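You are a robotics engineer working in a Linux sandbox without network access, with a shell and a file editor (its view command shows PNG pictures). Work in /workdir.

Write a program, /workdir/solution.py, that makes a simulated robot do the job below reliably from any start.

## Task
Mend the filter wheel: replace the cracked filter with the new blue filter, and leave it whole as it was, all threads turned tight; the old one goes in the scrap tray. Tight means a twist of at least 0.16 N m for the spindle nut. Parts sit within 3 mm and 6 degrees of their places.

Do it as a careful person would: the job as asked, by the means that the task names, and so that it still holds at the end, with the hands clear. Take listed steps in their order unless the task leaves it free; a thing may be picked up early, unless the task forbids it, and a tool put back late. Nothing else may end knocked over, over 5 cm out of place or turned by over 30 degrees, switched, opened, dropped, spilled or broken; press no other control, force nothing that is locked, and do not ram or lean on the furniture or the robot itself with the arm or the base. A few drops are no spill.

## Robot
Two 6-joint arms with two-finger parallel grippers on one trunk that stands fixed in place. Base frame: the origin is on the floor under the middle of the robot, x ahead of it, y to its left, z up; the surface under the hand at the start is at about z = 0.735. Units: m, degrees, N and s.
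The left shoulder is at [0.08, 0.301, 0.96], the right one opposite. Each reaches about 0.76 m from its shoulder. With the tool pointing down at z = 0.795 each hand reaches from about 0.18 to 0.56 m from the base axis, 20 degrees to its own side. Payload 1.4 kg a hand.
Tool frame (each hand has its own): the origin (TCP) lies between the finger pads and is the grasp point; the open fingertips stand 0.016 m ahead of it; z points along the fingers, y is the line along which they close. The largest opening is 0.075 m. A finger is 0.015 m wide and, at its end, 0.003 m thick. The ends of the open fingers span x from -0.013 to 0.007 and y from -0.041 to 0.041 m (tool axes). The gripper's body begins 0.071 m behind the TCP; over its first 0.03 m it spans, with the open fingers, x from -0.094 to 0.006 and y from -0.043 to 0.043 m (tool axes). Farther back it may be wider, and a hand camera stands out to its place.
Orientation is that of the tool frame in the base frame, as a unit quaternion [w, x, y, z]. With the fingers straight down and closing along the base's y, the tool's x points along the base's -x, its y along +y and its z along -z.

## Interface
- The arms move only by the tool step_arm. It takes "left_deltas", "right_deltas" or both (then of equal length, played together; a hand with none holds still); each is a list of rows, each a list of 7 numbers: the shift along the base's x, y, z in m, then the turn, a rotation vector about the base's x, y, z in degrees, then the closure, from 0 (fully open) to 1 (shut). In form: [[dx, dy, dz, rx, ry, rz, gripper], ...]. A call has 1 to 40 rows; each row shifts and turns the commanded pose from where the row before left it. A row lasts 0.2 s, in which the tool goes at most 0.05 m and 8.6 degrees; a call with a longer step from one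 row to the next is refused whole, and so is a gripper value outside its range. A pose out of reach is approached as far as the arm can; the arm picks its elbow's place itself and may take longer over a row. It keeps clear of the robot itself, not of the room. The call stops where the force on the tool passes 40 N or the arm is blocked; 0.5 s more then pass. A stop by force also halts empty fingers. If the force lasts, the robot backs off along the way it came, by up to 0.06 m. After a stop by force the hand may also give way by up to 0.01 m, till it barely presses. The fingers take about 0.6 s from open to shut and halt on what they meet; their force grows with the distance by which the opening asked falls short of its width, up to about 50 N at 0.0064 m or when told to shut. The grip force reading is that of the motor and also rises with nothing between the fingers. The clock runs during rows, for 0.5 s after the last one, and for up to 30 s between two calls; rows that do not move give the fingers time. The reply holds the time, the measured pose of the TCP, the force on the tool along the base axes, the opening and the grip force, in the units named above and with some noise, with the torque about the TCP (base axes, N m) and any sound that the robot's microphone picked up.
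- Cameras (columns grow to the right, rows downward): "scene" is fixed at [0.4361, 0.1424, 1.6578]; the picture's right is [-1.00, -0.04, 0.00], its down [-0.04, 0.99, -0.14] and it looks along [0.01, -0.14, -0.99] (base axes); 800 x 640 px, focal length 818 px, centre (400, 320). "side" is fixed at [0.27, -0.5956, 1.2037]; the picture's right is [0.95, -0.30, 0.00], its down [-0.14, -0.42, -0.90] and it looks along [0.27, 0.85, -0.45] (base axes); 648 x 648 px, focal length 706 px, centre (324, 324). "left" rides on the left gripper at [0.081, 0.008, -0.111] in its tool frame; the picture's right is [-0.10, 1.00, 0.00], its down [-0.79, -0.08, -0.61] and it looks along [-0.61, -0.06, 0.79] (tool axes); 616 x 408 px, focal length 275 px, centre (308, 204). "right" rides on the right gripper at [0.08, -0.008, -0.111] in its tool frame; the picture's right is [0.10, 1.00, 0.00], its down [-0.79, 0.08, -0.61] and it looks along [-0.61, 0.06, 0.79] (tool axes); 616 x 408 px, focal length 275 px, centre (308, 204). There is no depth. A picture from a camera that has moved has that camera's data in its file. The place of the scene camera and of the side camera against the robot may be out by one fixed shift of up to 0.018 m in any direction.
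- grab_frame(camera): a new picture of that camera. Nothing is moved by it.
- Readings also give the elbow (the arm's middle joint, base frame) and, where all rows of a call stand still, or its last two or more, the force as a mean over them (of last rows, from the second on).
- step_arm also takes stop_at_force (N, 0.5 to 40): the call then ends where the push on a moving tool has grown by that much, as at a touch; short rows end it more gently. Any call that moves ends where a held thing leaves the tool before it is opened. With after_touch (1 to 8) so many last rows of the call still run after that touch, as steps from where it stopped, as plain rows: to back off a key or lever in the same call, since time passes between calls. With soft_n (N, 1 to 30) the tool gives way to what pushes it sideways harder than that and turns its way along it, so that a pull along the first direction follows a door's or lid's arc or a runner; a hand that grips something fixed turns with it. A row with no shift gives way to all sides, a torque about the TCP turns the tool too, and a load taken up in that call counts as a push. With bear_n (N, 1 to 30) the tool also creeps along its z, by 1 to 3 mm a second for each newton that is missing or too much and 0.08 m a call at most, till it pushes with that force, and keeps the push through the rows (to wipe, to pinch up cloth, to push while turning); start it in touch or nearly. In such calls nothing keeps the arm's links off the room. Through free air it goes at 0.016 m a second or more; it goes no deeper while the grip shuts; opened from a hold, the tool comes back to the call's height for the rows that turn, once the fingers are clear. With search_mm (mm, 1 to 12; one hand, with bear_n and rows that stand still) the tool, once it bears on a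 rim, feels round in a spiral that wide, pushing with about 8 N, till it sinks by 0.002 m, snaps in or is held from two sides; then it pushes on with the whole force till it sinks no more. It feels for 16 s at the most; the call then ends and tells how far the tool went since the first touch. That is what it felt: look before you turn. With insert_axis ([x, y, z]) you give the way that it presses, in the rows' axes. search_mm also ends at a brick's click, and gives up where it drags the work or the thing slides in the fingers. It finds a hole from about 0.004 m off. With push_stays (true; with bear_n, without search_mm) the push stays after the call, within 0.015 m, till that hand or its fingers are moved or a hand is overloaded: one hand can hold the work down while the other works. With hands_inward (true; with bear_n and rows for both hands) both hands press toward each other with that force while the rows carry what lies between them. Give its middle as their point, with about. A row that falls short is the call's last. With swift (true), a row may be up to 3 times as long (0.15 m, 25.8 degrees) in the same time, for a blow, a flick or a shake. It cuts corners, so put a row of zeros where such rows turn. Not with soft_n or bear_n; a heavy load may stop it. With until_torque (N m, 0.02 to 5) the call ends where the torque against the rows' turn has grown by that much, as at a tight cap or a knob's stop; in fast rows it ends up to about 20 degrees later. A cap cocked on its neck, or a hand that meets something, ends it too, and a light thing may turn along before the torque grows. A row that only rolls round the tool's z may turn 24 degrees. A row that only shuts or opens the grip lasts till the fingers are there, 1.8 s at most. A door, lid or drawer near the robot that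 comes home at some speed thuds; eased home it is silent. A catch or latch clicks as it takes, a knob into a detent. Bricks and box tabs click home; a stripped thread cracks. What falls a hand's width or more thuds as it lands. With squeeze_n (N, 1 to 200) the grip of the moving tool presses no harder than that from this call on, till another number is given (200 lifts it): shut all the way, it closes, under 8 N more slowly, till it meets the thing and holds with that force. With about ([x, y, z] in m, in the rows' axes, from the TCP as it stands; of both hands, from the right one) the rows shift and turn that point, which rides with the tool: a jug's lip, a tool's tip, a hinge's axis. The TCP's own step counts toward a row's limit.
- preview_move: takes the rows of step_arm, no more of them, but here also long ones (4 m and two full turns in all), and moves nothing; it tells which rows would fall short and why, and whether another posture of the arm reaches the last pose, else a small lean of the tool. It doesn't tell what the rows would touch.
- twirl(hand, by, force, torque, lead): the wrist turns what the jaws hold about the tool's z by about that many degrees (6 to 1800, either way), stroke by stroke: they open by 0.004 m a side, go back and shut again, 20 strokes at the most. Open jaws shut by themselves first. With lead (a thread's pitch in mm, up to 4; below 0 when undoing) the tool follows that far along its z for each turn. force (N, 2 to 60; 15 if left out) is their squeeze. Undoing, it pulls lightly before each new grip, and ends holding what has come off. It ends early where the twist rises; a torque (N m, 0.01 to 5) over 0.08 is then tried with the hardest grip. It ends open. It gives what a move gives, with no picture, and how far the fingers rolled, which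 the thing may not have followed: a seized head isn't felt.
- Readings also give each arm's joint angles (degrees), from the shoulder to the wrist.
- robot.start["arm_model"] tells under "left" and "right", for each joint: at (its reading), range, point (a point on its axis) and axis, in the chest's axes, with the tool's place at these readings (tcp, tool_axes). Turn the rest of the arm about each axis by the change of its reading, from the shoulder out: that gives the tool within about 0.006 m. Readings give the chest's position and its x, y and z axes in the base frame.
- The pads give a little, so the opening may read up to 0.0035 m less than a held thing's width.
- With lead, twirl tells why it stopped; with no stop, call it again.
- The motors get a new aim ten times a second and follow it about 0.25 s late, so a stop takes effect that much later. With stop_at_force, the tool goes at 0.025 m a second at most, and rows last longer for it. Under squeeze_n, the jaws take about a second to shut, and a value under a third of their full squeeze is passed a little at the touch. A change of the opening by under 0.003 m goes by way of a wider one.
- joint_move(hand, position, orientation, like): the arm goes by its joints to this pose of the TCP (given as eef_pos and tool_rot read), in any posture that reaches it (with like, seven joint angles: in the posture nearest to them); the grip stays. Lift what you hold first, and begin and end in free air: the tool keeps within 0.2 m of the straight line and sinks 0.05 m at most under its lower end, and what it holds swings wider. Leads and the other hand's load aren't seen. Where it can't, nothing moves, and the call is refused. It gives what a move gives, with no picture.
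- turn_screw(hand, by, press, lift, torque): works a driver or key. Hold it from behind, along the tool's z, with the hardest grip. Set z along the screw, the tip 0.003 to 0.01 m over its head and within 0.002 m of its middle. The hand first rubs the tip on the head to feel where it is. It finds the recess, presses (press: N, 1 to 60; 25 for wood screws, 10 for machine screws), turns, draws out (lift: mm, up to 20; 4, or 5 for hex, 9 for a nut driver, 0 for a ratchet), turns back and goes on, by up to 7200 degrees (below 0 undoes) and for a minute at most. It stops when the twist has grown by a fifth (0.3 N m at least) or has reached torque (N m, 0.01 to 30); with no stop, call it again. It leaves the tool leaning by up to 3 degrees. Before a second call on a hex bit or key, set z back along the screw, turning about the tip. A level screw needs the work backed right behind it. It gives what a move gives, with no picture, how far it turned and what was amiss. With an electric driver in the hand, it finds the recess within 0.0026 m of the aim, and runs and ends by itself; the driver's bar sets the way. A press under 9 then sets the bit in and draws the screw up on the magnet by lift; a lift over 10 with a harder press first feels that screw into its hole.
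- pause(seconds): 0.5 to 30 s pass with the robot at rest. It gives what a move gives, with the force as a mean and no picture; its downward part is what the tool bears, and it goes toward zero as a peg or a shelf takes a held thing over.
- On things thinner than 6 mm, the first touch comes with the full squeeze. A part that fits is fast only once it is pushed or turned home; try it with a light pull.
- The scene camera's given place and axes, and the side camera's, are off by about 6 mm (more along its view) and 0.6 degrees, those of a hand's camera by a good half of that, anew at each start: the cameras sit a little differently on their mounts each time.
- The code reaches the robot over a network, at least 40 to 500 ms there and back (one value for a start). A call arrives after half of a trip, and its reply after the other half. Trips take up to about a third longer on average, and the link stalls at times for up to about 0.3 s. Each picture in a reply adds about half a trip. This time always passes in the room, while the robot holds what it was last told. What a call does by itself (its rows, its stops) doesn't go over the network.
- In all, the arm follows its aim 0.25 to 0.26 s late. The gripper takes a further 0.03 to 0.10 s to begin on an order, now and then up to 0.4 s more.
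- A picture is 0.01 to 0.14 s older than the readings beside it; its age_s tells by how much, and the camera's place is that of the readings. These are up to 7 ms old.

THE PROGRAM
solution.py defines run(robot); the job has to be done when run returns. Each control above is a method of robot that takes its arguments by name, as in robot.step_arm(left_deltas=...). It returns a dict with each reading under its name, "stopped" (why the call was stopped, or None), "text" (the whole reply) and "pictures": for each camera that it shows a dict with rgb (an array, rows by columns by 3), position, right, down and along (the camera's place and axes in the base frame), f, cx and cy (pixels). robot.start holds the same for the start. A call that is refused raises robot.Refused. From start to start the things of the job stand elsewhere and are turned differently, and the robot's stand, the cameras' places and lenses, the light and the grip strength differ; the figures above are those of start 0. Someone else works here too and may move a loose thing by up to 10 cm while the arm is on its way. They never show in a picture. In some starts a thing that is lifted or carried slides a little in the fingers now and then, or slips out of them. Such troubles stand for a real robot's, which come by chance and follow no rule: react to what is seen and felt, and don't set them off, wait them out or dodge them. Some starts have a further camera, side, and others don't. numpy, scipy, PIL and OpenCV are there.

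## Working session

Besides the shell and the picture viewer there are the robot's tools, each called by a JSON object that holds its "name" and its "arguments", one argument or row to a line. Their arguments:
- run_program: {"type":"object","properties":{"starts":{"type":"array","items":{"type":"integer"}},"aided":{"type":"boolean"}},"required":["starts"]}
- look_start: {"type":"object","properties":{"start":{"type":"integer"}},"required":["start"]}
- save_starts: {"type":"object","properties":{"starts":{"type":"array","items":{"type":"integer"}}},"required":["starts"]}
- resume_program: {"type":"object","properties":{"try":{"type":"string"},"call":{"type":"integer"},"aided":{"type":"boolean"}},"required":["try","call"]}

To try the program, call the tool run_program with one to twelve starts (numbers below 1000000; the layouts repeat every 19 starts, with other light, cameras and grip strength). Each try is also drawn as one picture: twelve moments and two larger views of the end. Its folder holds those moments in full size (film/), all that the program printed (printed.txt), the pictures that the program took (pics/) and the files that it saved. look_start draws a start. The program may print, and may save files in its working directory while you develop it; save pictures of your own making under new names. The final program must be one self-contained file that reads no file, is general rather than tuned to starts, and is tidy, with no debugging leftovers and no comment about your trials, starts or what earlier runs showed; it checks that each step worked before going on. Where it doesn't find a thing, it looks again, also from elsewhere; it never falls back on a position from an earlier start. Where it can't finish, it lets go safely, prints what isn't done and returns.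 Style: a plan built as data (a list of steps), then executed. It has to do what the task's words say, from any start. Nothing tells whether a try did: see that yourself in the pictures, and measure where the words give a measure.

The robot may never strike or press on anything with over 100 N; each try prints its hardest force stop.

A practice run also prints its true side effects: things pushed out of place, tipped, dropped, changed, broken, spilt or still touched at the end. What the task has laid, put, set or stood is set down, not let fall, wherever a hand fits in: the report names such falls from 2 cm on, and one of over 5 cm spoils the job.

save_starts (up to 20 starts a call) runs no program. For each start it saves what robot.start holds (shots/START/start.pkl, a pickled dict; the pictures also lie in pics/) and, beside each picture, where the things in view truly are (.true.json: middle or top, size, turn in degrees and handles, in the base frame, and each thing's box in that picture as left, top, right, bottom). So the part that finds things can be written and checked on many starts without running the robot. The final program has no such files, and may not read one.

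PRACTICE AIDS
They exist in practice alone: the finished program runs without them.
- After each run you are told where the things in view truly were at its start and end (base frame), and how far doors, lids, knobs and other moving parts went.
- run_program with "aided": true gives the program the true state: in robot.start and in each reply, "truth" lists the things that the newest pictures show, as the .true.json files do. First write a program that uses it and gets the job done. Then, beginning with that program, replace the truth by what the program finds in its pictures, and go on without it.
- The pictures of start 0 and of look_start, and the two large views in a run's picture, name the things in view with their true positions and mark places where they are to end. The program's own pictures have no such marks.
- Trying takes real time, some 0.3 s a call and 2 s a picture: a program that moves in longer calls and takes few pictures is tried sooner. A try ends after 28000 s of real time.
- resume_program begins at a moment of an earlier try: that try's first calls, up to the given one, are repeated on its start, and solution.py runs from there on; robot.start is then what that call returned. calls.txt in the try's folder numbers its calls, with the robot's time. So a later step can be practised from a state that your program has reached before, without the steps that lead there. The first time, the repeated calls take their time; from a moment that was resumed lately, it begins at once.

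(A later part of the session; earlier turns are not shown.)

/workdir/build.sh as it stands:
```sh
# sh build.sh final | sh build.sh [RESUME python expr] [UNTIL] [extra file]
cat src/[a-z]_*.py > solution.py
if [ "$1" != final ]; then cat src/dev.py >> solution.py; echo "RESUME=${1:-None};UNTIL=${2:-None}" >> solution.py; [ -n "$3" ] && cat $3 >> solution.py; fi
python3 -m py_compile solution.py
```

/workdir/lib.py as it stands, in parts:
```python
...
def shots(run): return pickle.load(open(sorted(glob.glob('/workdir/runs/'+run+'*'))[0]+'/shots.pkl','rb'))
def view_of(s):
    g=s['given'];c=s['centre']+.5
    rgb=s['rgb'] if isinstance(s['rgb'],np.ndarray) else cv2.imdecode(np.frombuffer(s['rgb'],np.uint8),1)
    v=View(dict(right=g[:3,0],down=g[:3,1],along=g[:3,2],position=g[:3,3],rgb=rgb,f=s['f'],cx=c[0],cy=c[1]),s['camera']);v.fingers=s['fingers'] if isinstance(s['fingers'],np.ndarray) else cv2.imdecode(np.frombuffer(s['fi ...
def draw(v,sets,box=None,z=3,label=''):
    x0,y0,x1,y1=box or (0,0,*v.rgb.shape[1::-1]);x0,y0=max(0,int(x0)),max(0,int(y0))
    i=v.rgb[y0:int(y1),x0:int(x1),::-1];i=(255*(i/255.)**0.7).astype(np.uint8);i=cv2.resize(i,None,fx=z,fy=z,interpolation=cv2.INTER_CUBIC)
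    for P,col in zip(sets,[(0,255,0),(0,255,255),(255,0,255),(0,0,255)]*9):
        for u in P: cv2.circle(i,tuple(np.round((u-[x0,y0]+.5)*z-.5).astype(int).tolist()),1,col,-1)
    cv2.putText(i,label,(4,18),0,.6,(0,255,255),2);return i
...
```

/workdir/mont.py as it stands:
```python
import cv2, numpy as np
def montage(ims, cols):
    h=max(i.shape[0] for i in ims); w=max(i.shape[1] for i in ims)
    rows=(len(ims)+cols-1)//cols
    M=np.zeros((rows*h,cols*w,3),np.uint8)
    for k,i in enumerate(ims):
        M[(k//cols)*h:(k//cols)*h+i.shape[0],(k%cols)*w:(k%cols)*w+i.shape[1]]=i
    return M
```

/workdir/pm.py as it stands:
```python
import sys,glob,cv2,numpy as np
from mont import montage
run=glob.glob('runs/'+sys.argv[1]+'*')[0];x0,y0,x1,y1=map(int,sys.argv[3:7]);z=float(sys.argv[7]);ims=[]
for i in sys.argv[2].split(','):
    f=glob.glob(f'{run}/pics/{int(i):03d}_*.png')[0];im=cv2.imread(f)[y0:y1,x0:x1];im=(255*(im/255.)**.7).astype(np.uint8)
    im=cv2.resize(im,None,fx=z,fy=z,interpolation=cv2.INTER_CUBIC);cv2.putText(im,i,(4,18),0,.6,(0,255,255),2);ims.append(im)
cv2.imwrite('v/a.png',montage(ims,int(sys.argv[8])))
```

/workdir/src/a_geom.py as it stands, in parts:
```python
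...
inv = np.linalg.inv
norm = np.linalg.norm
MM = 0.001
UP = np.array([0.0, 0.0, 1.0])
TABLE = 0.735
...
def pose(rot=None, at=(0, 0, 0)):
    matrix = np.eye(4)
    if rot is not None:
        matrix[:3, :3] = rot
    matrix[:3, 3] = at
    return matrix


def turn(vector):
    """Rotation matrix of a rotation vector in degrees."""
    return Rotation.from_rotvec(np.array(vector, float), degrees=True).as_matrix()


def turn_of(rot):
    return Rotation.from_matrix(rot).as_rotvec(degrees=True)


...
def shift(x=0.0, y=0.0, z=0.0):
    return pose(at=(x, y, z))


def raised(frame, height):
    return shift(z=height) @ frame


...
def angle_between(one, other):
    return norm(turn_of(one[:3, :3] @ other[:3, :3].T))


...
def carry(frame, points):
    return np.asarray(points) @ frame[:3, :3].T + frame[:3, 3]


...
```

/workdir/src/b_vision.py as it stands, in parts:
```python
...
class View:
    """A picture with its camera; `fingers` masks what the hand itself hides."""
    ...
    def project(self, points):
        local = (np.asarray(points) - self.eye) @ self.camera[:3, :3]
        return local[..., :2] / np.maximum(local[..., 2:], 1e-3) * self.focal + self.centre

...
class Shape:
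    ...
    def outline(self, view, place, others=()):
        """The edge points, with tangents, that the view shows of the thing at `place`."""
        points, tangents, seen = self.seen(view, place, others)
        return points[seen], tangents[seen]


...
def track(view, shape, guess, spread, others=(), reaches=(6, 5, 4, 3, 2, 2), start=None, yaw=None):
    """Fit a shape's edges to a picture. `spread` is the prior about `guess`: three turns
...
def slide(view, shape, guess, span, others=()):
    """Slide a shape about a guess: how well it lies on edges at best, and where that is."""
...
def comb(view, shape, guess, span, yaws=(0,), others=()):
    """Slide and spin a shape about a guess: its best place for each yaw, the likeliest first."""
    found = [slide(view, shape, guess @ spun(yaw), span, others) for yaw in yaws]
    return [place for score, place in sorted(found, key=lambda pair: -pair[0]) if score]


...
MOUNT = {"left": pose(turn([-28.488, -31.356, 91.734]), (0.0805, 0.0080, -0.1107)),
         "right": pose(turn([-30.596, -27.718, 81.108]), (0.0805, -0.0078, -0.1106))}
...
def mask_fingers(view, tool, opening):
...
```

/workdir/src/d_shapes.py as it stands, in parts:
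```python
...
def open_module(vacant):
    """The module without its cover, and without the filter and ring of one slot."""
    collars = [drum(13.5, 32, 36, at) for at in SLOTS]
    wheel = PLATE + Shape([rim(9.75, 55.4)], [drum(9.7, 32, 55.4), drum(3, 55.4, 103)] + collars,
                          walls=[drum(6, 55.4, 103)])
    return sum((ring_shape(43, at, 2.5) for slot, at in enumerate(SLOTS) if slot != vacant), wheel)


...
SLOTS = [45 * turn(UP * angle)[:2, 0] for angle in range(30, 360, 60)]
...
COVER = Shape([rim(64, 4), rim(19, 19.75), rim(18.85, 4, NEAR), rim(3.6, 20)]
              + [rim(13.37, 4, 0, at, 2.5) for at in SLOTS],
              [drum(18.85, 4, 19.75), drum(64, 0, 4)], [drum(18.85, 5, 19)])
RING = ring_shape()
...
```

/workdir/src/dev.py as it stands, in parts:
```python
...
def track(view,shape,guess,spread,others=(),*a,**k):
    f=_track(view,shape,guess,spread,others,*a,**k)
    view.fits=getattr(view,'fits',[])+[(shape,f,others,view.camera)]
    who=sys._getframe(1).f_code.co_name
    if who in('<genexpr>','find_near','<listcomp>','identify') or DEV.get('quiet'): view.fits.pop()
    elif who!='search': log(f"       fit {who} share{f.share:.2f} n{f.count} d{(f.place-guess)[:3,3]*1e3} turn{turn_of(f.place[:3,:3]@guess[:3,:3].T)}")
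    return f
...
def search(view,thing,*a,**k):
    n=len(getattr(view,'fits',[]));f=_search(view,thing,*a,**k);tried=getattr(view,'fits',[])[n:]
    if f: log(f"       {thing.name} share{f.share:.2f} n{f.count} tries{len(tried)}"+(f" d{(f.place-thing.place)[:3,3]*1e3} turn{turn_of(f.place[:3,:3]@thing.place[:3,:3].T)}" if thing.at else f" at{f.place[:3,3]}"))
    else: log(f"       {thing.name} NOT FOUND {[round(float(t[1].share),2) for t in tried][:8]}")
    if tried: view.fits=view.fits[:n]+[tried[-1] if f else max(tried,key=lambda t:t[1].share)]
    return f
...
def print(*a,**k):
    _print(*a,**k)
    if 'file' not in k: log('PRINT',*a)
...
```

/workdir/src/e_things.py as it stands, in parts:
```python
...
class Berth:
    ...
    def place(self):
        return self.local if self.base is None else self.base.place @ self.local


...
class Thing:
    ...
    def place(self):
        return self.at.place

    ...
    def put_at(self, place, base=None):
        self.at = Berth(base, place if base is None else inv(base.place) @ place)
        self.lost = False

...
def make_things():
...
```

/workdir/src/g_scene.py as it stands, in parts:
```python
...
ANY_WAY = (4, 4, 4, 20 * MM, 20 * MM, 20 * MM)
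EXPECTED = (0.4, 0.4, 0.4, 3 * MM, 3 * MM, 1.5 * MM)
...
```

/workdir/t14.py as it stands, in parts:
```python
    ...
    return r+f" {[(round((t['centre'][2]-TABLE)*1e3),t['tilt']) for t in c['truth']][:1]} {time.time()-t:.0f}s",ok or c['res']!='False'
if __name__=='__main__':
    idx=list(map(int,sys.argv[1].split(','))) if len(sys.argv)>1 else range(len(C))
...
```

View /workdir/v/a.png

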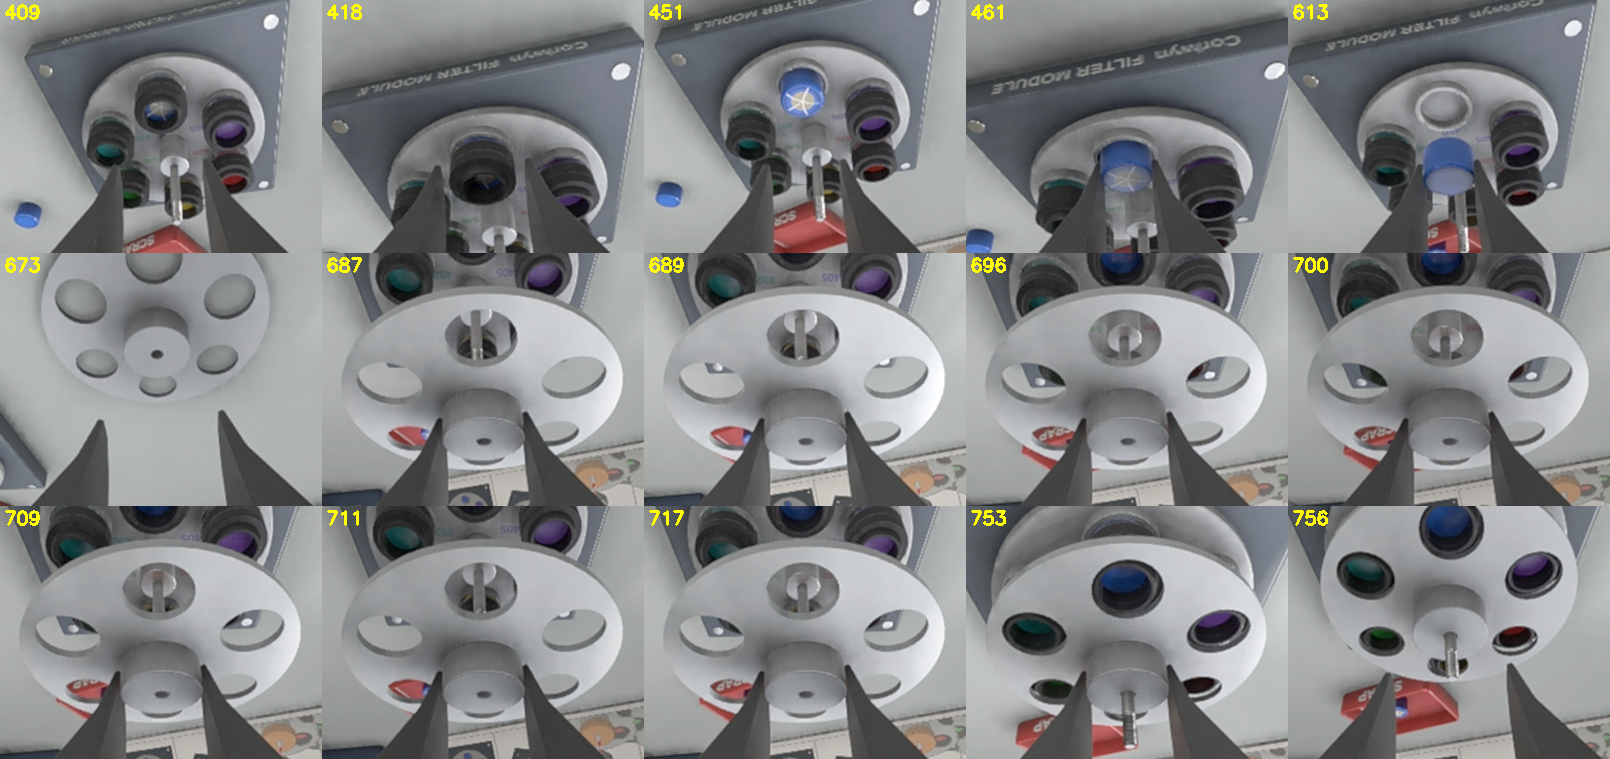

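```bash
cd /workdir && cat > t22.py <<'EOF'
from lib import *
import json
def load(run,i):
    f=glob.glob(f'/workdir/runs/{run}/pics/{i:03d}_*.png')[0];j=json.load(open(f[:-3]+'json'));j['rgb']=cv2.imread(f)[...,::-1].copy();return j
if __name__=='__main__':
    ims=[]
    for i in (409,411,451,453,613,651):
        j=load('038_start201',i);v=View(j)
        m=make_things()['module'];m.put_at(pose(turn(UP*-103),(.511,.062,TABLE)))
        slot=int(np.argmin([norm(carry(m.place,(*s*MM,0))[:2]-(.468,.072)) for s in SLOTS]));m.shape=open_module(slot)
        f=search(v,m,ANY_WAY)
        if not f: print(i,'none');continue
        out=[]
        for k,s in enumerate(SLOTS):
            if k==slot: continue
            g=f.place@shift(*s*MM,.043);r=track(v,RING,g,(5,5,1,2*MM,2*MM,1*MM),[(open_module(k),f.place)],(3,3,2,2))
            out.append(f"{k}:{r.share:.2f} n{r.count} d{(r.place-g)[:3,3]*1e3} t{angle_between(r.place,g):.0f}")
        print(i,f"{f.share:.2f}",slot,' '.join(out))
        u=v.project(carry(f.place,(*SLOTS[(slot+3)%6]*MM,.05)))
        ims.append(draw(v,[v.project(carry(f.place,m.shape.outline(v,f.place)[0]))],(u[0]-60,u[1]-45,u[0]+60,u[1]+35),4.2,str(i)))
    cv2.imwrite('v/a.png',montage(ims,3))
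EOF
python3 t22.py
```

```text
409 0.69 4 0:0.57 n29 d[-0.77  0.37 -0.54] t4 1:0.80 n35 d[ 1.24 -0.36 -1.72] t3 2:0.48 n24 d[-0.57 -0.36  0.12] t1 3:0.83 n52 d[ 0.39 -0.36 -0.76] t2 5:0.85 n52 d[ 0.97 -0.68 -1.74] t3
411 0.66 4 0:0.59 n26 d[-1.01  0.36 -0.58] t5 1:0.86 n37 d[ 0.27 -0.27 -1.12] t5 2:0.39 n18 d[ 0.09 -0.47 -0.26] t1 3:0.61 n42 d[-1.31 -0.53  1.22] t8 5:0.70 n40 d[ 0.61 -0.34 -0.84] t2
451 0.76 4 0:0.70 n32 d[ 0.13 -0.29 -1.02] t7 1:0.65 n28 d[-0.03 -0.77 -1.13] t6 2:0.77 n33 d[ 0.11 -0.12 -1.32] t7 3:0.93 n53 d[ 0.33 -0.36 -0.77] t4 5:0.75 n42 d[ 0.38 -0.28 -0.8 ] t3
453 none
613 none
651 0.63 4 0:0.33 n15 d[-0.72  0.33  0.23] t5 1:0.55 n23 d[-1.2   0.7  -0.28] t7 2:0.45 n20 d[-0.89 -0.43 -0.93] t8 3:0.91 n53 d[ 0.51 -0.29 -1.  ] t4 5:0.59 n33 d[ 0.12 -0.32 -1.7 ] t7
```

View /workdir/v/a.png

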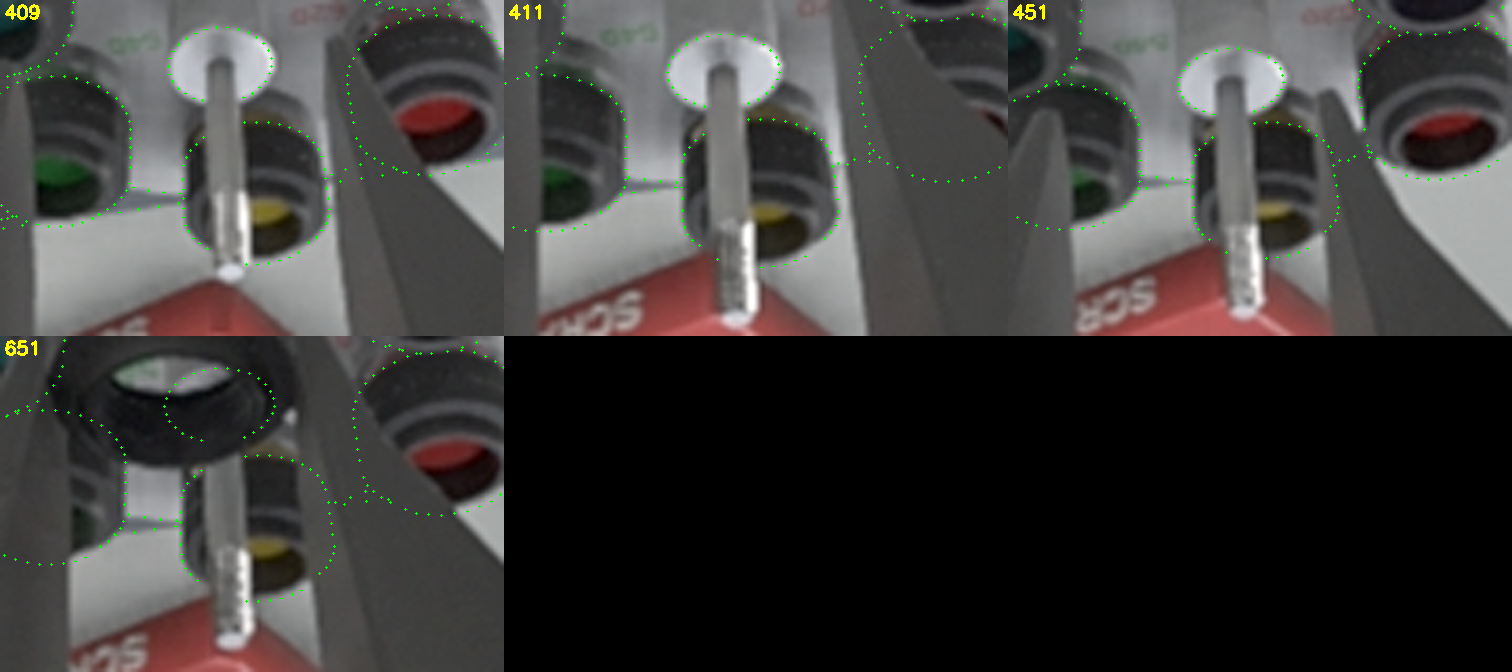

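```bash
cd /workdir && ls runs/038_start201/pics/*.png | sed 's/.*\///; s/_left.png//' | sort -n | awk '$1+0>750 && $1+0<850' | tr '\n' ' '; python3 pm.py 038_start201 753,756 170 40 450 260 2.8 2; sed -n 645,700p runs/038_start201/calls.txt | awk '{printf "%s:%s%s ", $1,$2,substr($4,1,1)}'; sh build.sh None 11
```

```text
753 756 762 764 766 768 770 772 774 777 779 781 783 801 805 810 812 814 816 818 820 823 825 827 829 838 841 847 849 645:989.9g 646:991.3s 647:992.5s 648:993.7s 649:994.8s 650:995.9s 651:997.0s 652:1005.8s 653:1007.0s 654:1007.3g 655:1009.6s 656:1010.0g 657:1011.7s 658:1012.1g 659:1013.7s 660:1014.1g 661:1015.5s 662:1015.9g 663:1017.4s 664:1018.4s 665:1019.5s 666:1020.7s 667:1021.9s 668:1023.0s 669:1024.2s 670:1025.3s 671:1026.4s 672:1027.5s 673:1028.6s 674:1029.7s 675:1030.8s 676:1031.9s 677:1033.0s 678:1034.2s 679:1035.2s 680:1036.3s 681:1037.4s 682:1038.6s 683:1039.8s 684:1040.9s 685:1049.7s 686:1050.8s 687:1052.0s 688:1053.1s 689:1054.2s 690:1063.1s 691:1064.2s 692:1065.2s 693:1066.4s 694:1067.5s 695:1076.3s 696:1077.4s 697:1077.8g 698:1080.3s 699:1082.4s 700:1082.7g 
```

View /workdir/v/a.png

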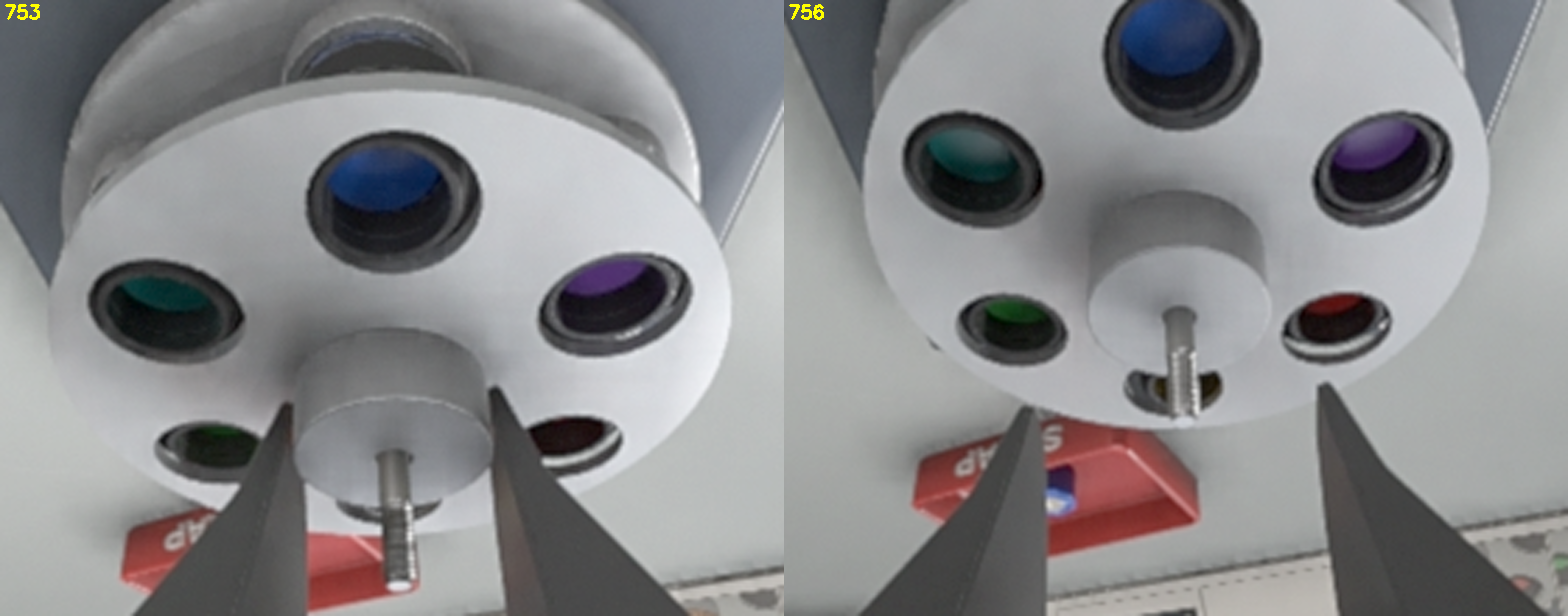

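{"name": "run_program", "arguments": {
  "starts": [201,202],
  "aided": true
}}

```text
start 201: the program ran to its end; ended at 1111 s after 730 calls; force stops 0; side effects: none; picture: runs/039_start201/film.png
truly, at the start (base frame, m): filter module middle [0.511, 0.062, 0.786], turned -103.0 degrees; blue filter middle [0.552, -0.119, 0.744], turned -127.0 degrees; baffle ring middle [0.468, 0.072, 0.786], turned -103.0 degrees; teal filter middle [0.481, 0.029, 0.776], turned -103.0 degrees; baffle ring middle [0.481, 0.029, 0.786], turned -103.0 degrees; green filter middle [0.525, 0.02, 0.776], turned -103.0 degrees; baffle ring middle [0.525, 0.02, 0.786], turned -103.0 degrees; yellow filter middle [0.555, 0.053, 0.776], turned -103.0 degrees; baffle ring middle [0.555, 0.053, 0.786], turned -103.0 degrees; red filter middle [0.542, 0.096, 0.776], turned -103.0 degrees; baffle ring middle [0.542, 0.095, 0.786], turned -103.0 degrees; purple filter middle [0.498, 0.105, 0.776], turned -103.0 degrees; baffle ring middle [0.498, 0.105, 0.786], turned -103.0 degrees; wheel cover middle [0.511, 0.062, 0.801], turned -103.0 degrees; belt pulley middle [0.511, 0.062, 0.818], turned -103.0 degrees; spindle nut middle [0.511, 0.062, 0.834], turned -103.0 degrees
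truly, at the end (base frame, m): filter module middle [0.511, 0.062, 0.786], turned -103.0 degrees; blue filter middle [0.467, 0.073, 0.776], turned -128.0 degrees; baffle ring middle [0.467, 0.073, 0.786], turned -103.0 degrees; teal filter middle [0.481, 0.029, 0.776], turned -103.0 degrees; baffle ring middle [0.481, 0.03, 0.786], turned -103.0 degrees; green filter middle [0.525, 0.019, 0.776], turned -103.0 degrees; baffle ring middle [0.525, 0.02, 0.786], turned -103.0 degrees; baffle ring middle [0.556, 0.052, 0.786], turned -103.0 degrees; red filter middle [0.542, 0.096, 0.776], turned -103.0 degrees; baffle ring middle [0.542, 0.095, 0.786], turned -103.0 degrees; purple filter middle [0.498, 0.105, 0.776], turned -103.0 degrees; baffle ring middle [0.498, 0.105, 0.786], turned -103.0 degrees; wheel cover middle [0.512, 0.062, 0.801], turned -103.0 degrees; belt pulley middle [0.512, 0.063, 0.818], turned -103.0 degrees; spindle nut middle [0.35, 0.361, 0.744], turned -29.0 degrees; cracked filter middle [0.692, -0.037, 0.748], turned -152.0 degrees
Done t=1111 calls=730 pics=173

start 202: the program ran to its end; ended at 459 s after 386 calls; force stops 0; side effects: none; picture: runs/039_start202/film.png
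truly, at the start (base frame, m): filter module middle [0.537, 0.092, 0.786], turned -91.0 degrees; blue filter middle [0.541, -0.088, 0.744], turned 133.0 degrees; baffle ring middle [0.492, 0.093, 0.786], turned -91.0 degrees; teal filter middle [0.514, 0.054, 0.776], turned -91.0 degrees; baffle ring middle [0.514, 0.054, 0.786], turned -91.0 degrees; baffle ring middle [0.559, 0.053, 0.786], turned -91.0 degrees; yellow filter middle [0.582, 0.092, 0.776], turned -91.0 degrees; baffle ring middle [0.582, 0.092, 0.786], turned -91.0 degrees; red filter middle [0.56, 0.131, 0.776], turned -91.0 degrees; baffle ring middle [0.56, 0.131, 0.786], turned -91.0 degrees; purple filter middle [0.515, 0.132, 0.776], turned -91.0 degrees; baffle ring middle [0.515, 0.132, 0.786], turned -91.0 degrees; wheel cover middle [0.537, 0.092, 0.801], turned -91.0 degrees; belt pulley middle [0.537, 0.092, 0.818], turned -91.0 degrees; spindle nut middle [0.537, 0.092, 0.834], turned -91.0 degrees; cracked filter middle [0.492, 0.093, 0.776], turned -91.0 degrees
truly, at the end (base frame, m): filter module middle [0.537, 0.092, 0.786], turned -91.0 degrees; blue filter middle [0.541, -0.088, 0.744], turned 133.0 degrees; baffle ring middle [0.379, 0.104, 0.743], turned -91.0 degrees; teal filter middle [0.514, 0.054, 0.776], turned -91.0 degrees; baffle ring middle [0.514, 0.054, 0.786], turned -91.0 degrees; green filter middle [0.559, 0.053, 0.776], turned -91.0 degrees; baffle ring middle [0.559, 0.053, 0.786], turned -91.0 degrees; yellow filter middle [0.582, 0.092, 0.776], turned -91.0 degrees; baffle ring middle [0.582, 0.092, 0.786], turned -91.0 degrees; red filter middle [0.56, 0.131, 0.776], turned -91.0 degrees; baffle ring middle [0.56, 0.131, 0.786], turned -91.0 degrees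; purple filter middle [0.515, 0.132, 0.776], turned -91.0 degrees; baffle ring middle [0.515, 0.131, 0.786], turned -91.0 degrees; wheel cover middle [0.319, 0.003, 0.745], turned -91.0 degrees; belt pulley middle [0.511, 0.353, 0.742], turned -92.0 degrees; spindle nut middle [0.485, 0.273, 0.744], turned -87.0 degrees
scrap cracked filter: the cracked filter is out of reach
scrap cracked filter: the cracked filter is out of reach
scrap cracked filter: the cracked filter is out of reach
scrap cracked filter: the cracked filter is out of reach
scrap cracked filter: the cracked filter is out of reach
Not done from scrap cracked filter
```

```bash
cd /workdir && cat st.sh; sh st.sh 039_start201 9 "" 175 | sed -n '/line_up/,$p' | grep -v "near share" | cut -c1-170 | tail -62
```

```text
# st.sh run step [grep] [width] : compact log of one step
L=$(ls -d runs/$1* | head -1)/log.txt
awk -v s="$2" '/^STEP/{on=($2==s)} on' $L | grep -E "${3:-.}" | sed -E 's/ +/ /g; s/\[ /[/g; s/ \]/]/g; s/np.int64//; s/([0-9]\.[0-9])[0-9]([] ])/\1\2/g;s/Mz(-?[0-9]\.[0-9]) /Mz\1 /' | cut -c1-${4:-125}
 fit mind_grip share0.8 n294 d[-0.0 0.0 0.0] turn[-0.0 -0.0 0.0]
 636 t995 l line_up n4 cmd[0.5 1.6 -17.2] got[-1.1 3.6 -18.4] at[-4.5 2.5 137.5] y-10 l22 F[3.4 -2.3 -0.3] Mz0.0 w37.6
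 637 look#152 left line_up
 belief-truth wheel cover [-0.6 -0.1 0.4] tilt1/0.5
 fit mind_grip share0.8 n294 d[-0. -0.0 0.0] turn[0.0 0.0 0.0]
 638 t997 l line_up n2 cmd[2.5 -1.8 -4.6] got[2.6 -2.3 -2.8] at[-2.7 0.0 134.2] y-9 l23 F[-6.6 4.6 -1.2] Mz-0.0 w37.6
 639 look#153 left line_up
 belief-truth wheel cover [-0.9 -0.3 0.2] tilt0/0.3
 fit mind_grip share0.8 n289 d[0. -0. -0.0] turn[0.0 -0.0 0.0]
 640 t999 l line_up n1 cmd[-0.9 -0.6 -4.7] got[-1.3 0.5 -5.6] at[-3.2 1.7 129.2] y-9 l23 F[1.2 -0.7 -0.2] Mz0.0 w37.6
 641 look#154 left line_up
 belief-truth wheel cover [-1.5 -0.1 0.7] tilt0/0.2
 fit mind_grip share0.8 n289 d[-0.0 0. 0.0] turn[-0.0 0.0 -0.0]
 642 t1001 l line_up n1 cmd[0.5 -0.8 0.8] got[1.3 -1.8 1.6] at[-2.0 -0.4 130.9] y-10 l23 F[-3.4 2.6 -1.7] Mz0.0 w37.6
 643 look#155 left line_up
 belief-truth wheel cover [-0.6 -0.5 0.1] tilt0/0.2
 fit mind_grip share0.8 n288 d[0. 0. -0.0] turn[0.0 -0.0 -0.]
 644 t1002 l line_up n1 cmd[-1.3 0.4 -0.6] got[-1.2 0.9 -1.3] at[-2.7 0.9 129.4] y-10 l23 F[3.5 -1.3 -0.3] Mz0.0 w37.6
 645 look#156 left line_up
 belief-truth wheel cover [-1.4 -0.5 0.3] tilt0/0.0
 fit mind_grip share0.8 n296 d[-0. -0. 0.0] turn[-0.0 0. -0.]
 646 t1004 l line_up n1 cmd[0.4 -0.4 1.1] got[1. -0.5 1.9] at[-2.3 0.5 130.8] y-10 l23 F[-3.8 2.7 -2.5] Mz0.0 w37.6
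 647 look#157 left line_up
 belief-truth wheel cover [-0.9 -0.3 -0.1] tilt0/0.2
 fit mind_grip share0.8 n291 d[0. 0. -0.0] turn[0. -0.0 -0.0]
 648 t1006 l line_up n1 cmd[-1.0 0.2 -1.3] got[-1.1 0.4 -1.6] at[-3.0 0.6 129.8] y-10 l23 F[-6.3 2.7 -1.9] Mz0.0 w37.6
 649 t1007 l feel n1 cmd[0.0 -0. -2.2] got[-0.1 -0.3 -1.3] at[-3.1 0.4 128.5] y-10 l22 F[-1.1 0.5 -0.1] Mz0.0 w37.6
 650 t1008 l feel n1 cmd[0.0 -0. -2.2] got[0.0 -0.2 -2.5] at[-3.0 0.2 126.0] y-10 l22 F[-0.7 0.8 -0.2] Mz0.0 w37.6
 651 t1009 l feel n1 cmd[0.0 -0. -2.2] got[-0.0 0.8 -2.3] at[-3.1 1. 123.7] y-10 l22 F[-4.7 1.7 -1.8] Mz0.0 w37.6
 652 t1011 l feel n1 cmd[0.0 -0. -2.2] got[-0.3 -0.1 -2.5] at[-3.4 0.8 121.2] y-10 l22 F[0.5 -0.3 -0.3] Mz0.0 w37.6
 653 t1012 l feel n1 cmd[0.0 -0. -2.2] got[0.1 0.7 -2.7] at[-3.3 1.5 118.5] y-10 l22 F[-5.6 2.6 -2.4] Mz0.0 w37.6
 654 t1013 l feel n1 cmd[0.0 -0. -2.2] got[-0.4 -0.7 -0.8] at[-3.7 0.8 117.6] y-10 l22 F[-0.3 0.2 0.] Mz-0.0 w37.6
 655 t1014 l feel n1 cmd[0.0 -0. -2.2] got[0.5 0.1 -2.3] at[-3.2 0.9 115.3] y-10 l22 F[-0.2 0.3 0.1] Mz0.0 w37.6
 656 t1015 l feel n1 cmd[0.0 -0. -2.2] got[-0.5 0.4 -3.2] at[-3.7 1.3 112.0] y-10 l22 F[1.6 -0.8 0.3] Mz0.0 w37.6
 657 t1016 l feel n1 cmd[0.0 -0. -2.2] got[0.1 0.4 -0.5] at[-3.6 1.7 111.5] y-10 l22 F[-0.9 -0.6 2.7] Mz-0.0 w37.6
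 658 t1017 l feel n1 cmd[0.0 -0. -2.2] got[-0.3 -0.7 -0.5] at[-3.9 1.0 111.0] y-10 l22 F[-4. 2. 4.5] Mz0.0 w37.6
 659 t1018 l feel n1 cmd[-0.0 0.0 3.2] got[0.3 -0.1 0.0] at[-3.6 0.9 111.1] y-10 l22 F[-4.7 2.8 -0.7] Mz0.0 w37.6
 660 t1027 l jiggle n39 cmd[0.0 -0. -2.5] got[0.3 -1.2 -2.9] at[-3.2 -0.2 108.2] y-10 l22 F[0. 0.3 -1.7] Mz0.0 w37.6
 661 t1028 l jiggle n1 cmd[0. 0. 0.] got[-0. 0. -0.2] at[-3.2 -0.2 108.0] y-10 l22 F[-0.6 0. -1.1] Mz-0.0 w37.6
 662 t1030 l feel n1 cmd[0.0 -0. -2.2] got[-0.4 0.3 -1.2] at[-3.6 0.0 106.8] y-10 l22 F[3. -1.6 -0.2] Mz-0.0 w37.6
 663 t1031 l feel n1 cmd[0.0 -0. -2.2] got[-0.0 0.4 -2.2] at[-3.6 0.4 104.5] y-10 l22 F[3.6 -3.2 -1.5] Mz0.0 w37.6
 664 t1032 l feel n1 cmd[0.0 -0. -2.2] got[0.4 0.2 -1.9] at[-3.2 0.6 102.6] y-10 l22 F[-0.8 0. 0.7] Mz-0.0 w37.6
 665 t1033 l feel n1 cmd[0.0 -0. -2.2] got[-0.7 -0.5 -2.8] at[-4. 0.0 99.7] y-10 l22 F[0.8 -0.6 0.1] Mz-0.0 w37.6
 666 t1034 l feel n1 cmd[0.0 -0. -2.2] got[0.4 -0. -1.8] at[-3.6 0.0 97.9] y-10 l22 F[-2.6 1.7 -1.1] Mz-0.0 w37.6
 667 t1035 l feel n1 cmd[0.0 -0. -2.2] got[0.1 0.4 -2.0] at[-3.4 0.4 95.8] y-10 l22 F[1.8 0. 1.3] Mz-0.0 w37.6
 668 t1036 l feel n1 cmd[0.0 -0. -2.2] got[-0.1 -0.1 -0.9] at[-3.5 0.3 94.9] y-10 l22 F[0. -0.3 0.9] Mz-0.0 w37.6
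 669 t1037 l feel n1 cmd[0.0 -0. -2.2] got[-0. 0.3 -2.5] at[-3.5 0.6 92.4] y-10 l22 F[0.7 0.5 -0.9] Mz-0.0 w37.6
 670 t1039 l feel n1 cmd[0.0 -0. -2.2] got[-0.5 -0.6 -2.3] at[-4.0 0.0 90.1] y-10 l22 F[0. 0.6 -0.8] Mz-0.0 w37.6
 671 t1040 l feel n1 cmd[0.0 -0. -2.2] got[0.3 0.9 -2.8] at[-3.7 0.9 87.2] y-10 l22 F[0.4 0.3 -0.9] Mz0.0 w37.6
 672 t1041 l feel n1 cmd[0.0 -0. -2.2] got[-0.3 -0.3 -2.] at[-4.0 0.6 85.2] y-10 l22 F[-5.6 3.1 0.] Mz-0.0 w37.6
 673 t1042 l feel n1 cmd[0.0 -0. -2.2] got[0.4 -0. -2.3] at[-3.6 0.6 82.9] y-10 l22 F[-0.1 0.3 0.5] Mz-0.0 w37.6
 674 t1043 l feel n1 cmd[0.0 -0. -2.2] got[-0.5 -0.7 -2.3] at[-4.1 -0.0 80.6] y-10 l22 F[-1.3 0.4 -0.7] Mz-0.0 w37.6
 675 t1044 l feel n1 cmd[0.0 -0. -2.2] got[0.9 0.3 -0.7] at[-3.2 0.2 79.9] y-10 l22 F[-0.4 0.8 2.4] Mz0.0 w37.6
 676 t1045 l feel n1 cmd[0.0 -0. -2.2] got[-0.1 -0.2 -0.5] at[-3.3 0.0 79.4] y-10 l22 F[-1. -0.4 4.6] Mz-0.0 w37.6
 677 t1046 l feel n1 cmd[-0.0 0. 3.4] got[0.2 0.1 0.5] at[-3.1 0.1 79.9] y-10 l22 F[-3. 0.7 1.7] Mz0.0 w37.6
 678 look#158 left sink
 belief-truth wheel cover [-0.8 -0.2 0.2] tilt0/0.5
 fit mind_grip share0.7 n116 d[-0.0 -0.0 0.1] turn[-0.2 -0.3 0.]
 679 t1048 l jaws n1 cmd[0. 0. 0.] got[-0.5 -0.0 -0.8] at[-3.0 0.1 79.1] y-10 l22 F[2.1 -0.6 0.] Mz-0.0 w54.4
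 680 t1050 l let_go n6 cmd[-0.1 0.0 35.0] got[1.1 -1.1 33.9] at[-1.9 -0.9 113.0] y-10 l22 F[-4.4 2.4 -1.3] Mz-0.0 w54.4
 681 look#159 left transfer
 fit locate_seated share0.8 n169 d[0.2 -0.3 0.1] turn[-0.2 -0.0 0.]
```

```bash
cd /workdir && for f in runs/027_*/log.txt runs/037_*/log.txt runs/034*/log.txt runs/039*/log.txt; do echo -n "$(basename $(dirname $f) | sed 's/_start/:/') "; awk '/^STEP 9/{p=1} /^STEP 10/{p=0} p&&/ jiggle n39/{match($0,/at\[[^]]*\]/);s=substr($0,RSTART+3,RLENGTH-4);n=split(s,a," ");printf "%.0f,",a[3]}' $f; echo -n " | "; done; echo; sh st.sh 039_start202 4 "choose" 150 | head -5;  sh st.sh 039_start202 6 "choose" 150 | head -12
```

```text
027:100  | 027:102 106, | 027:104 111,108,103, | 027:105 111, | 027:108 122,112,111, | 027:109 110, | 027:113  | 027:95  | 027:96  | 027:97 109, | 027:98 111,111,112,118, | 027:99 111,111,126, | 037:0  | 037:10  | 037:11  | 037:12 107,101, | 037:13 115,111,105, | 037:14 111,108, | 037:15 108, | 037:16 83,111,132,114, | 037:2  | 037:4  | 037:62 106,100, | 037:7  | 034:0  | 034:1  | 034:10  | 034:2  | 034:24 127, | 034:3 112,122,109,81, | 034:4  | 034:6 112,122,112,127,104,103,93, | 034:62  | 034:7  | 034:8  | 034:9 111,127, | 039:201 108, | 039:202  | 
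 choose wheel cover [0.5 0.0]->[0.3 -0.0]: (np.float64(5.205373559955377), ('left', (-60), 22)) 0.6s
 choose cracked filter [0.5 0.0]->[0.5 -0.2]: (inf, None) 1.0s
 choose cracked filter [0.5 0.0]->[0.5 -0.2]: (inf, None) 1.1s
 choose cracked filter [0.5 0.0]->[0.5 -0.2]: (inf, None) 1.1s
 choose cracked filter [0.5 0.0]->[0.5 -0.2]: (inf, None) 1.1s
 choose cracked filter [0.5 0.0]->[0.5 -0.2]: (inf, None) 1.1s
```

```bash
cd /workdir && cat > t23.py <<'EOF'
from t22 import *
def rel(v,mplace,slot,z,tag,guess=None):
    mod=open_module(slot);cg=mplace@shift(z=z)
    f=track(v,mod,mplace,EXPECTED,[(COVER,cg)],(4,3,2,2))
    g=f.place@shift(z=z)
    c=max((track(v,COVER,g,(2,2,3,2*MM,2*MM,2*MM),[],(4,3,2,2),slide(v,COVER,raised(g,h*MM),.004)[1]) for h in (-3,0,3)),key=lambda f:f.share)
    r=inv(f.place)@c.place
    print(tag,f"mod {f.share:.2f}/{f.count} cov {c.share:.2f}/{c.count}",r[:3,3]*1e3-(0,0,56),turn_of(r[:3,:3]))
    return f.place
if __name__=='__main__':
    for i,z in ((698,.107),(700,.107),(715,.107),(717,.107),(753,.057),(756,.057)):
        j=load('038_start201',i);v=View(j)
        side='left';tool=v.given@inv(MOUNT[side]);mask_fingers(v,tool,.0376 if i<755 else .055)
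        m=pose(turn(UP*-103),(.511,.062,TABLE));slot=4;mod=open_module(slot)
        fits=[track(v,mod,m,ANY_WAY,[(COVER,p@shift(z=z))],start=p) for h in (-.012,-.006,0,.006,.012) for p in comb(v,mod,raised(m,h),.025,(-4,-2,0,2,4),[(COVER,m@shift(z=z))])[:2]]
        f=max(fits,key=lambda f:f.share);rel(v,f.place,slot,z,i)
    for run in sorted(glob.glob('runs/027_*'))+['runs/039_start201']+sorted(glob.glob('runs/037_*')):
        S=[s for s in shots(run[5:]) if s['step']==9 and s['tag']=='l:transfer' and s['places']['wheel cover'][1]=='module']
        if S: s=S[-1];rel(view_of(s),s['places']['module'][0],s['slot'],.056,run[5:])
EOF
python3 t23.py
```

```text
698 mod 0.69/92 cov 0.84/265 [ 2.56 -3.14 54.17] [3.42 0.94 0.42]
700 mod 0.63/92 cov 0.85/269 [ 0.58 -4.96 49.98] [2.96 0.95 0.43]
715 mod 0.70/95 cov 0.84/267 [ 1.59 -4.   54.11] [2.98 1.05 0.7 ]
717 mod 0.69/94 cov 0.84/265 [ 1.61 -3.99 53.45] [3.02 1.01 0.7 ]
753 mod 0.76/67 cov 0.84/266 [-0.31 -0.32  3.94] [ 2.65  1.39 -1.53]
756 mod 0.78/32 cov 0.88/348 [2.01 2.67 4.24] [ 2.48  3.27 -1.53]
027_start102 mod 0.89/88 cov 0.81/317 [0.04 0.7  0.02] [-0.25 -0.   -0.33]
027_start104 mod 1.00/48 cov 0.92/357 [0.28 0.47 0.27] [-0.14 -0.01 -0.02]
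027_start105 mod 0.93/87 cov 0.85/335 [ 0.03 -0.39  0.43] [ 0.11  0.05 -0.07]
027_start108 mod 0.96/100 cov 0.70/276 [ 0.3  -0.12  0.23] [-0.18  0.06 -0.51]
027_start109 mod 0.89/83 cov 0.83/327 [0.38 0.22 0.22] [-0.11 -0.01 -0.19]
027_start113 mod 0.90/91 cov 0.87/342 [-0.03  0.44  0.17] [-0.06 -0.15  0.08]
027_start95 mod 0.99/106 cov 0.89/351 [0.72 0.12 0.28] [0.17 0.03 0.03]
027_start96 mod 0.87/93 cov 0.87/346 [ 0.02 -0.51  0.  ] [ 0.07 -0.34 -0.35]
027_start97 mod 0.90/85 cov 0.88/348 [-0.14 -0.51  0.36] [ 0.32  0.2  -0.46]
027_start98 mod 0.97/85 cov 0.86/343 [-0.1  -0.49  0.11] [0.11 0.29 0.11]
027_start99 mod 0.97/60 cov 0.89/352 [-0.2  -0.21  0.32] [ 0.19  0.12 -0.07]
039_start201 mod 0.83/40 cov 0.91/368 [ 0.01 -0.5   0.05] [ 0.02  0.6  -0.73]
037_start0 mod 0.97/69 cov 0.92/360 [-0.28 -0.24  0.25] [ 0.04  0.07 -0.13]
037_start10 mod 0.93/52 cov 0.91/367 [ 0.19 -0.55  0.19] [ 0.07  0.14 -0.12]
037_start12 mod 0.86/38 cov 0.90/363 [-0.04  0.02  1.38] [ 0.29  0.47 -0.38]
037_start13 mod 0.89/82 cov 0.78/312 [ 0.39 -0.42  0.06] [ 0.08 -0.   -0.46]
037_start14 mod 0.86/82 cov 0.87/343 [ 0.47 -0.17  0.03] [ 0.12 -0.22 -0.29]
037_start15 mod 0.95/57 cov 0.95/377 [-0.19 -0.54  0.25] [ 0.19  0.12 -0.42]
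037_start16 mod 0.83/87 cov 0.86/342 [ 0.03 -0.49  0.17] [ 0.51  0.47 -0.25]
037_start62 mod 0.97/30 cov 0.80/316 [0.53 0.39 0.15] [-0.24  0.01 -1.74]
```

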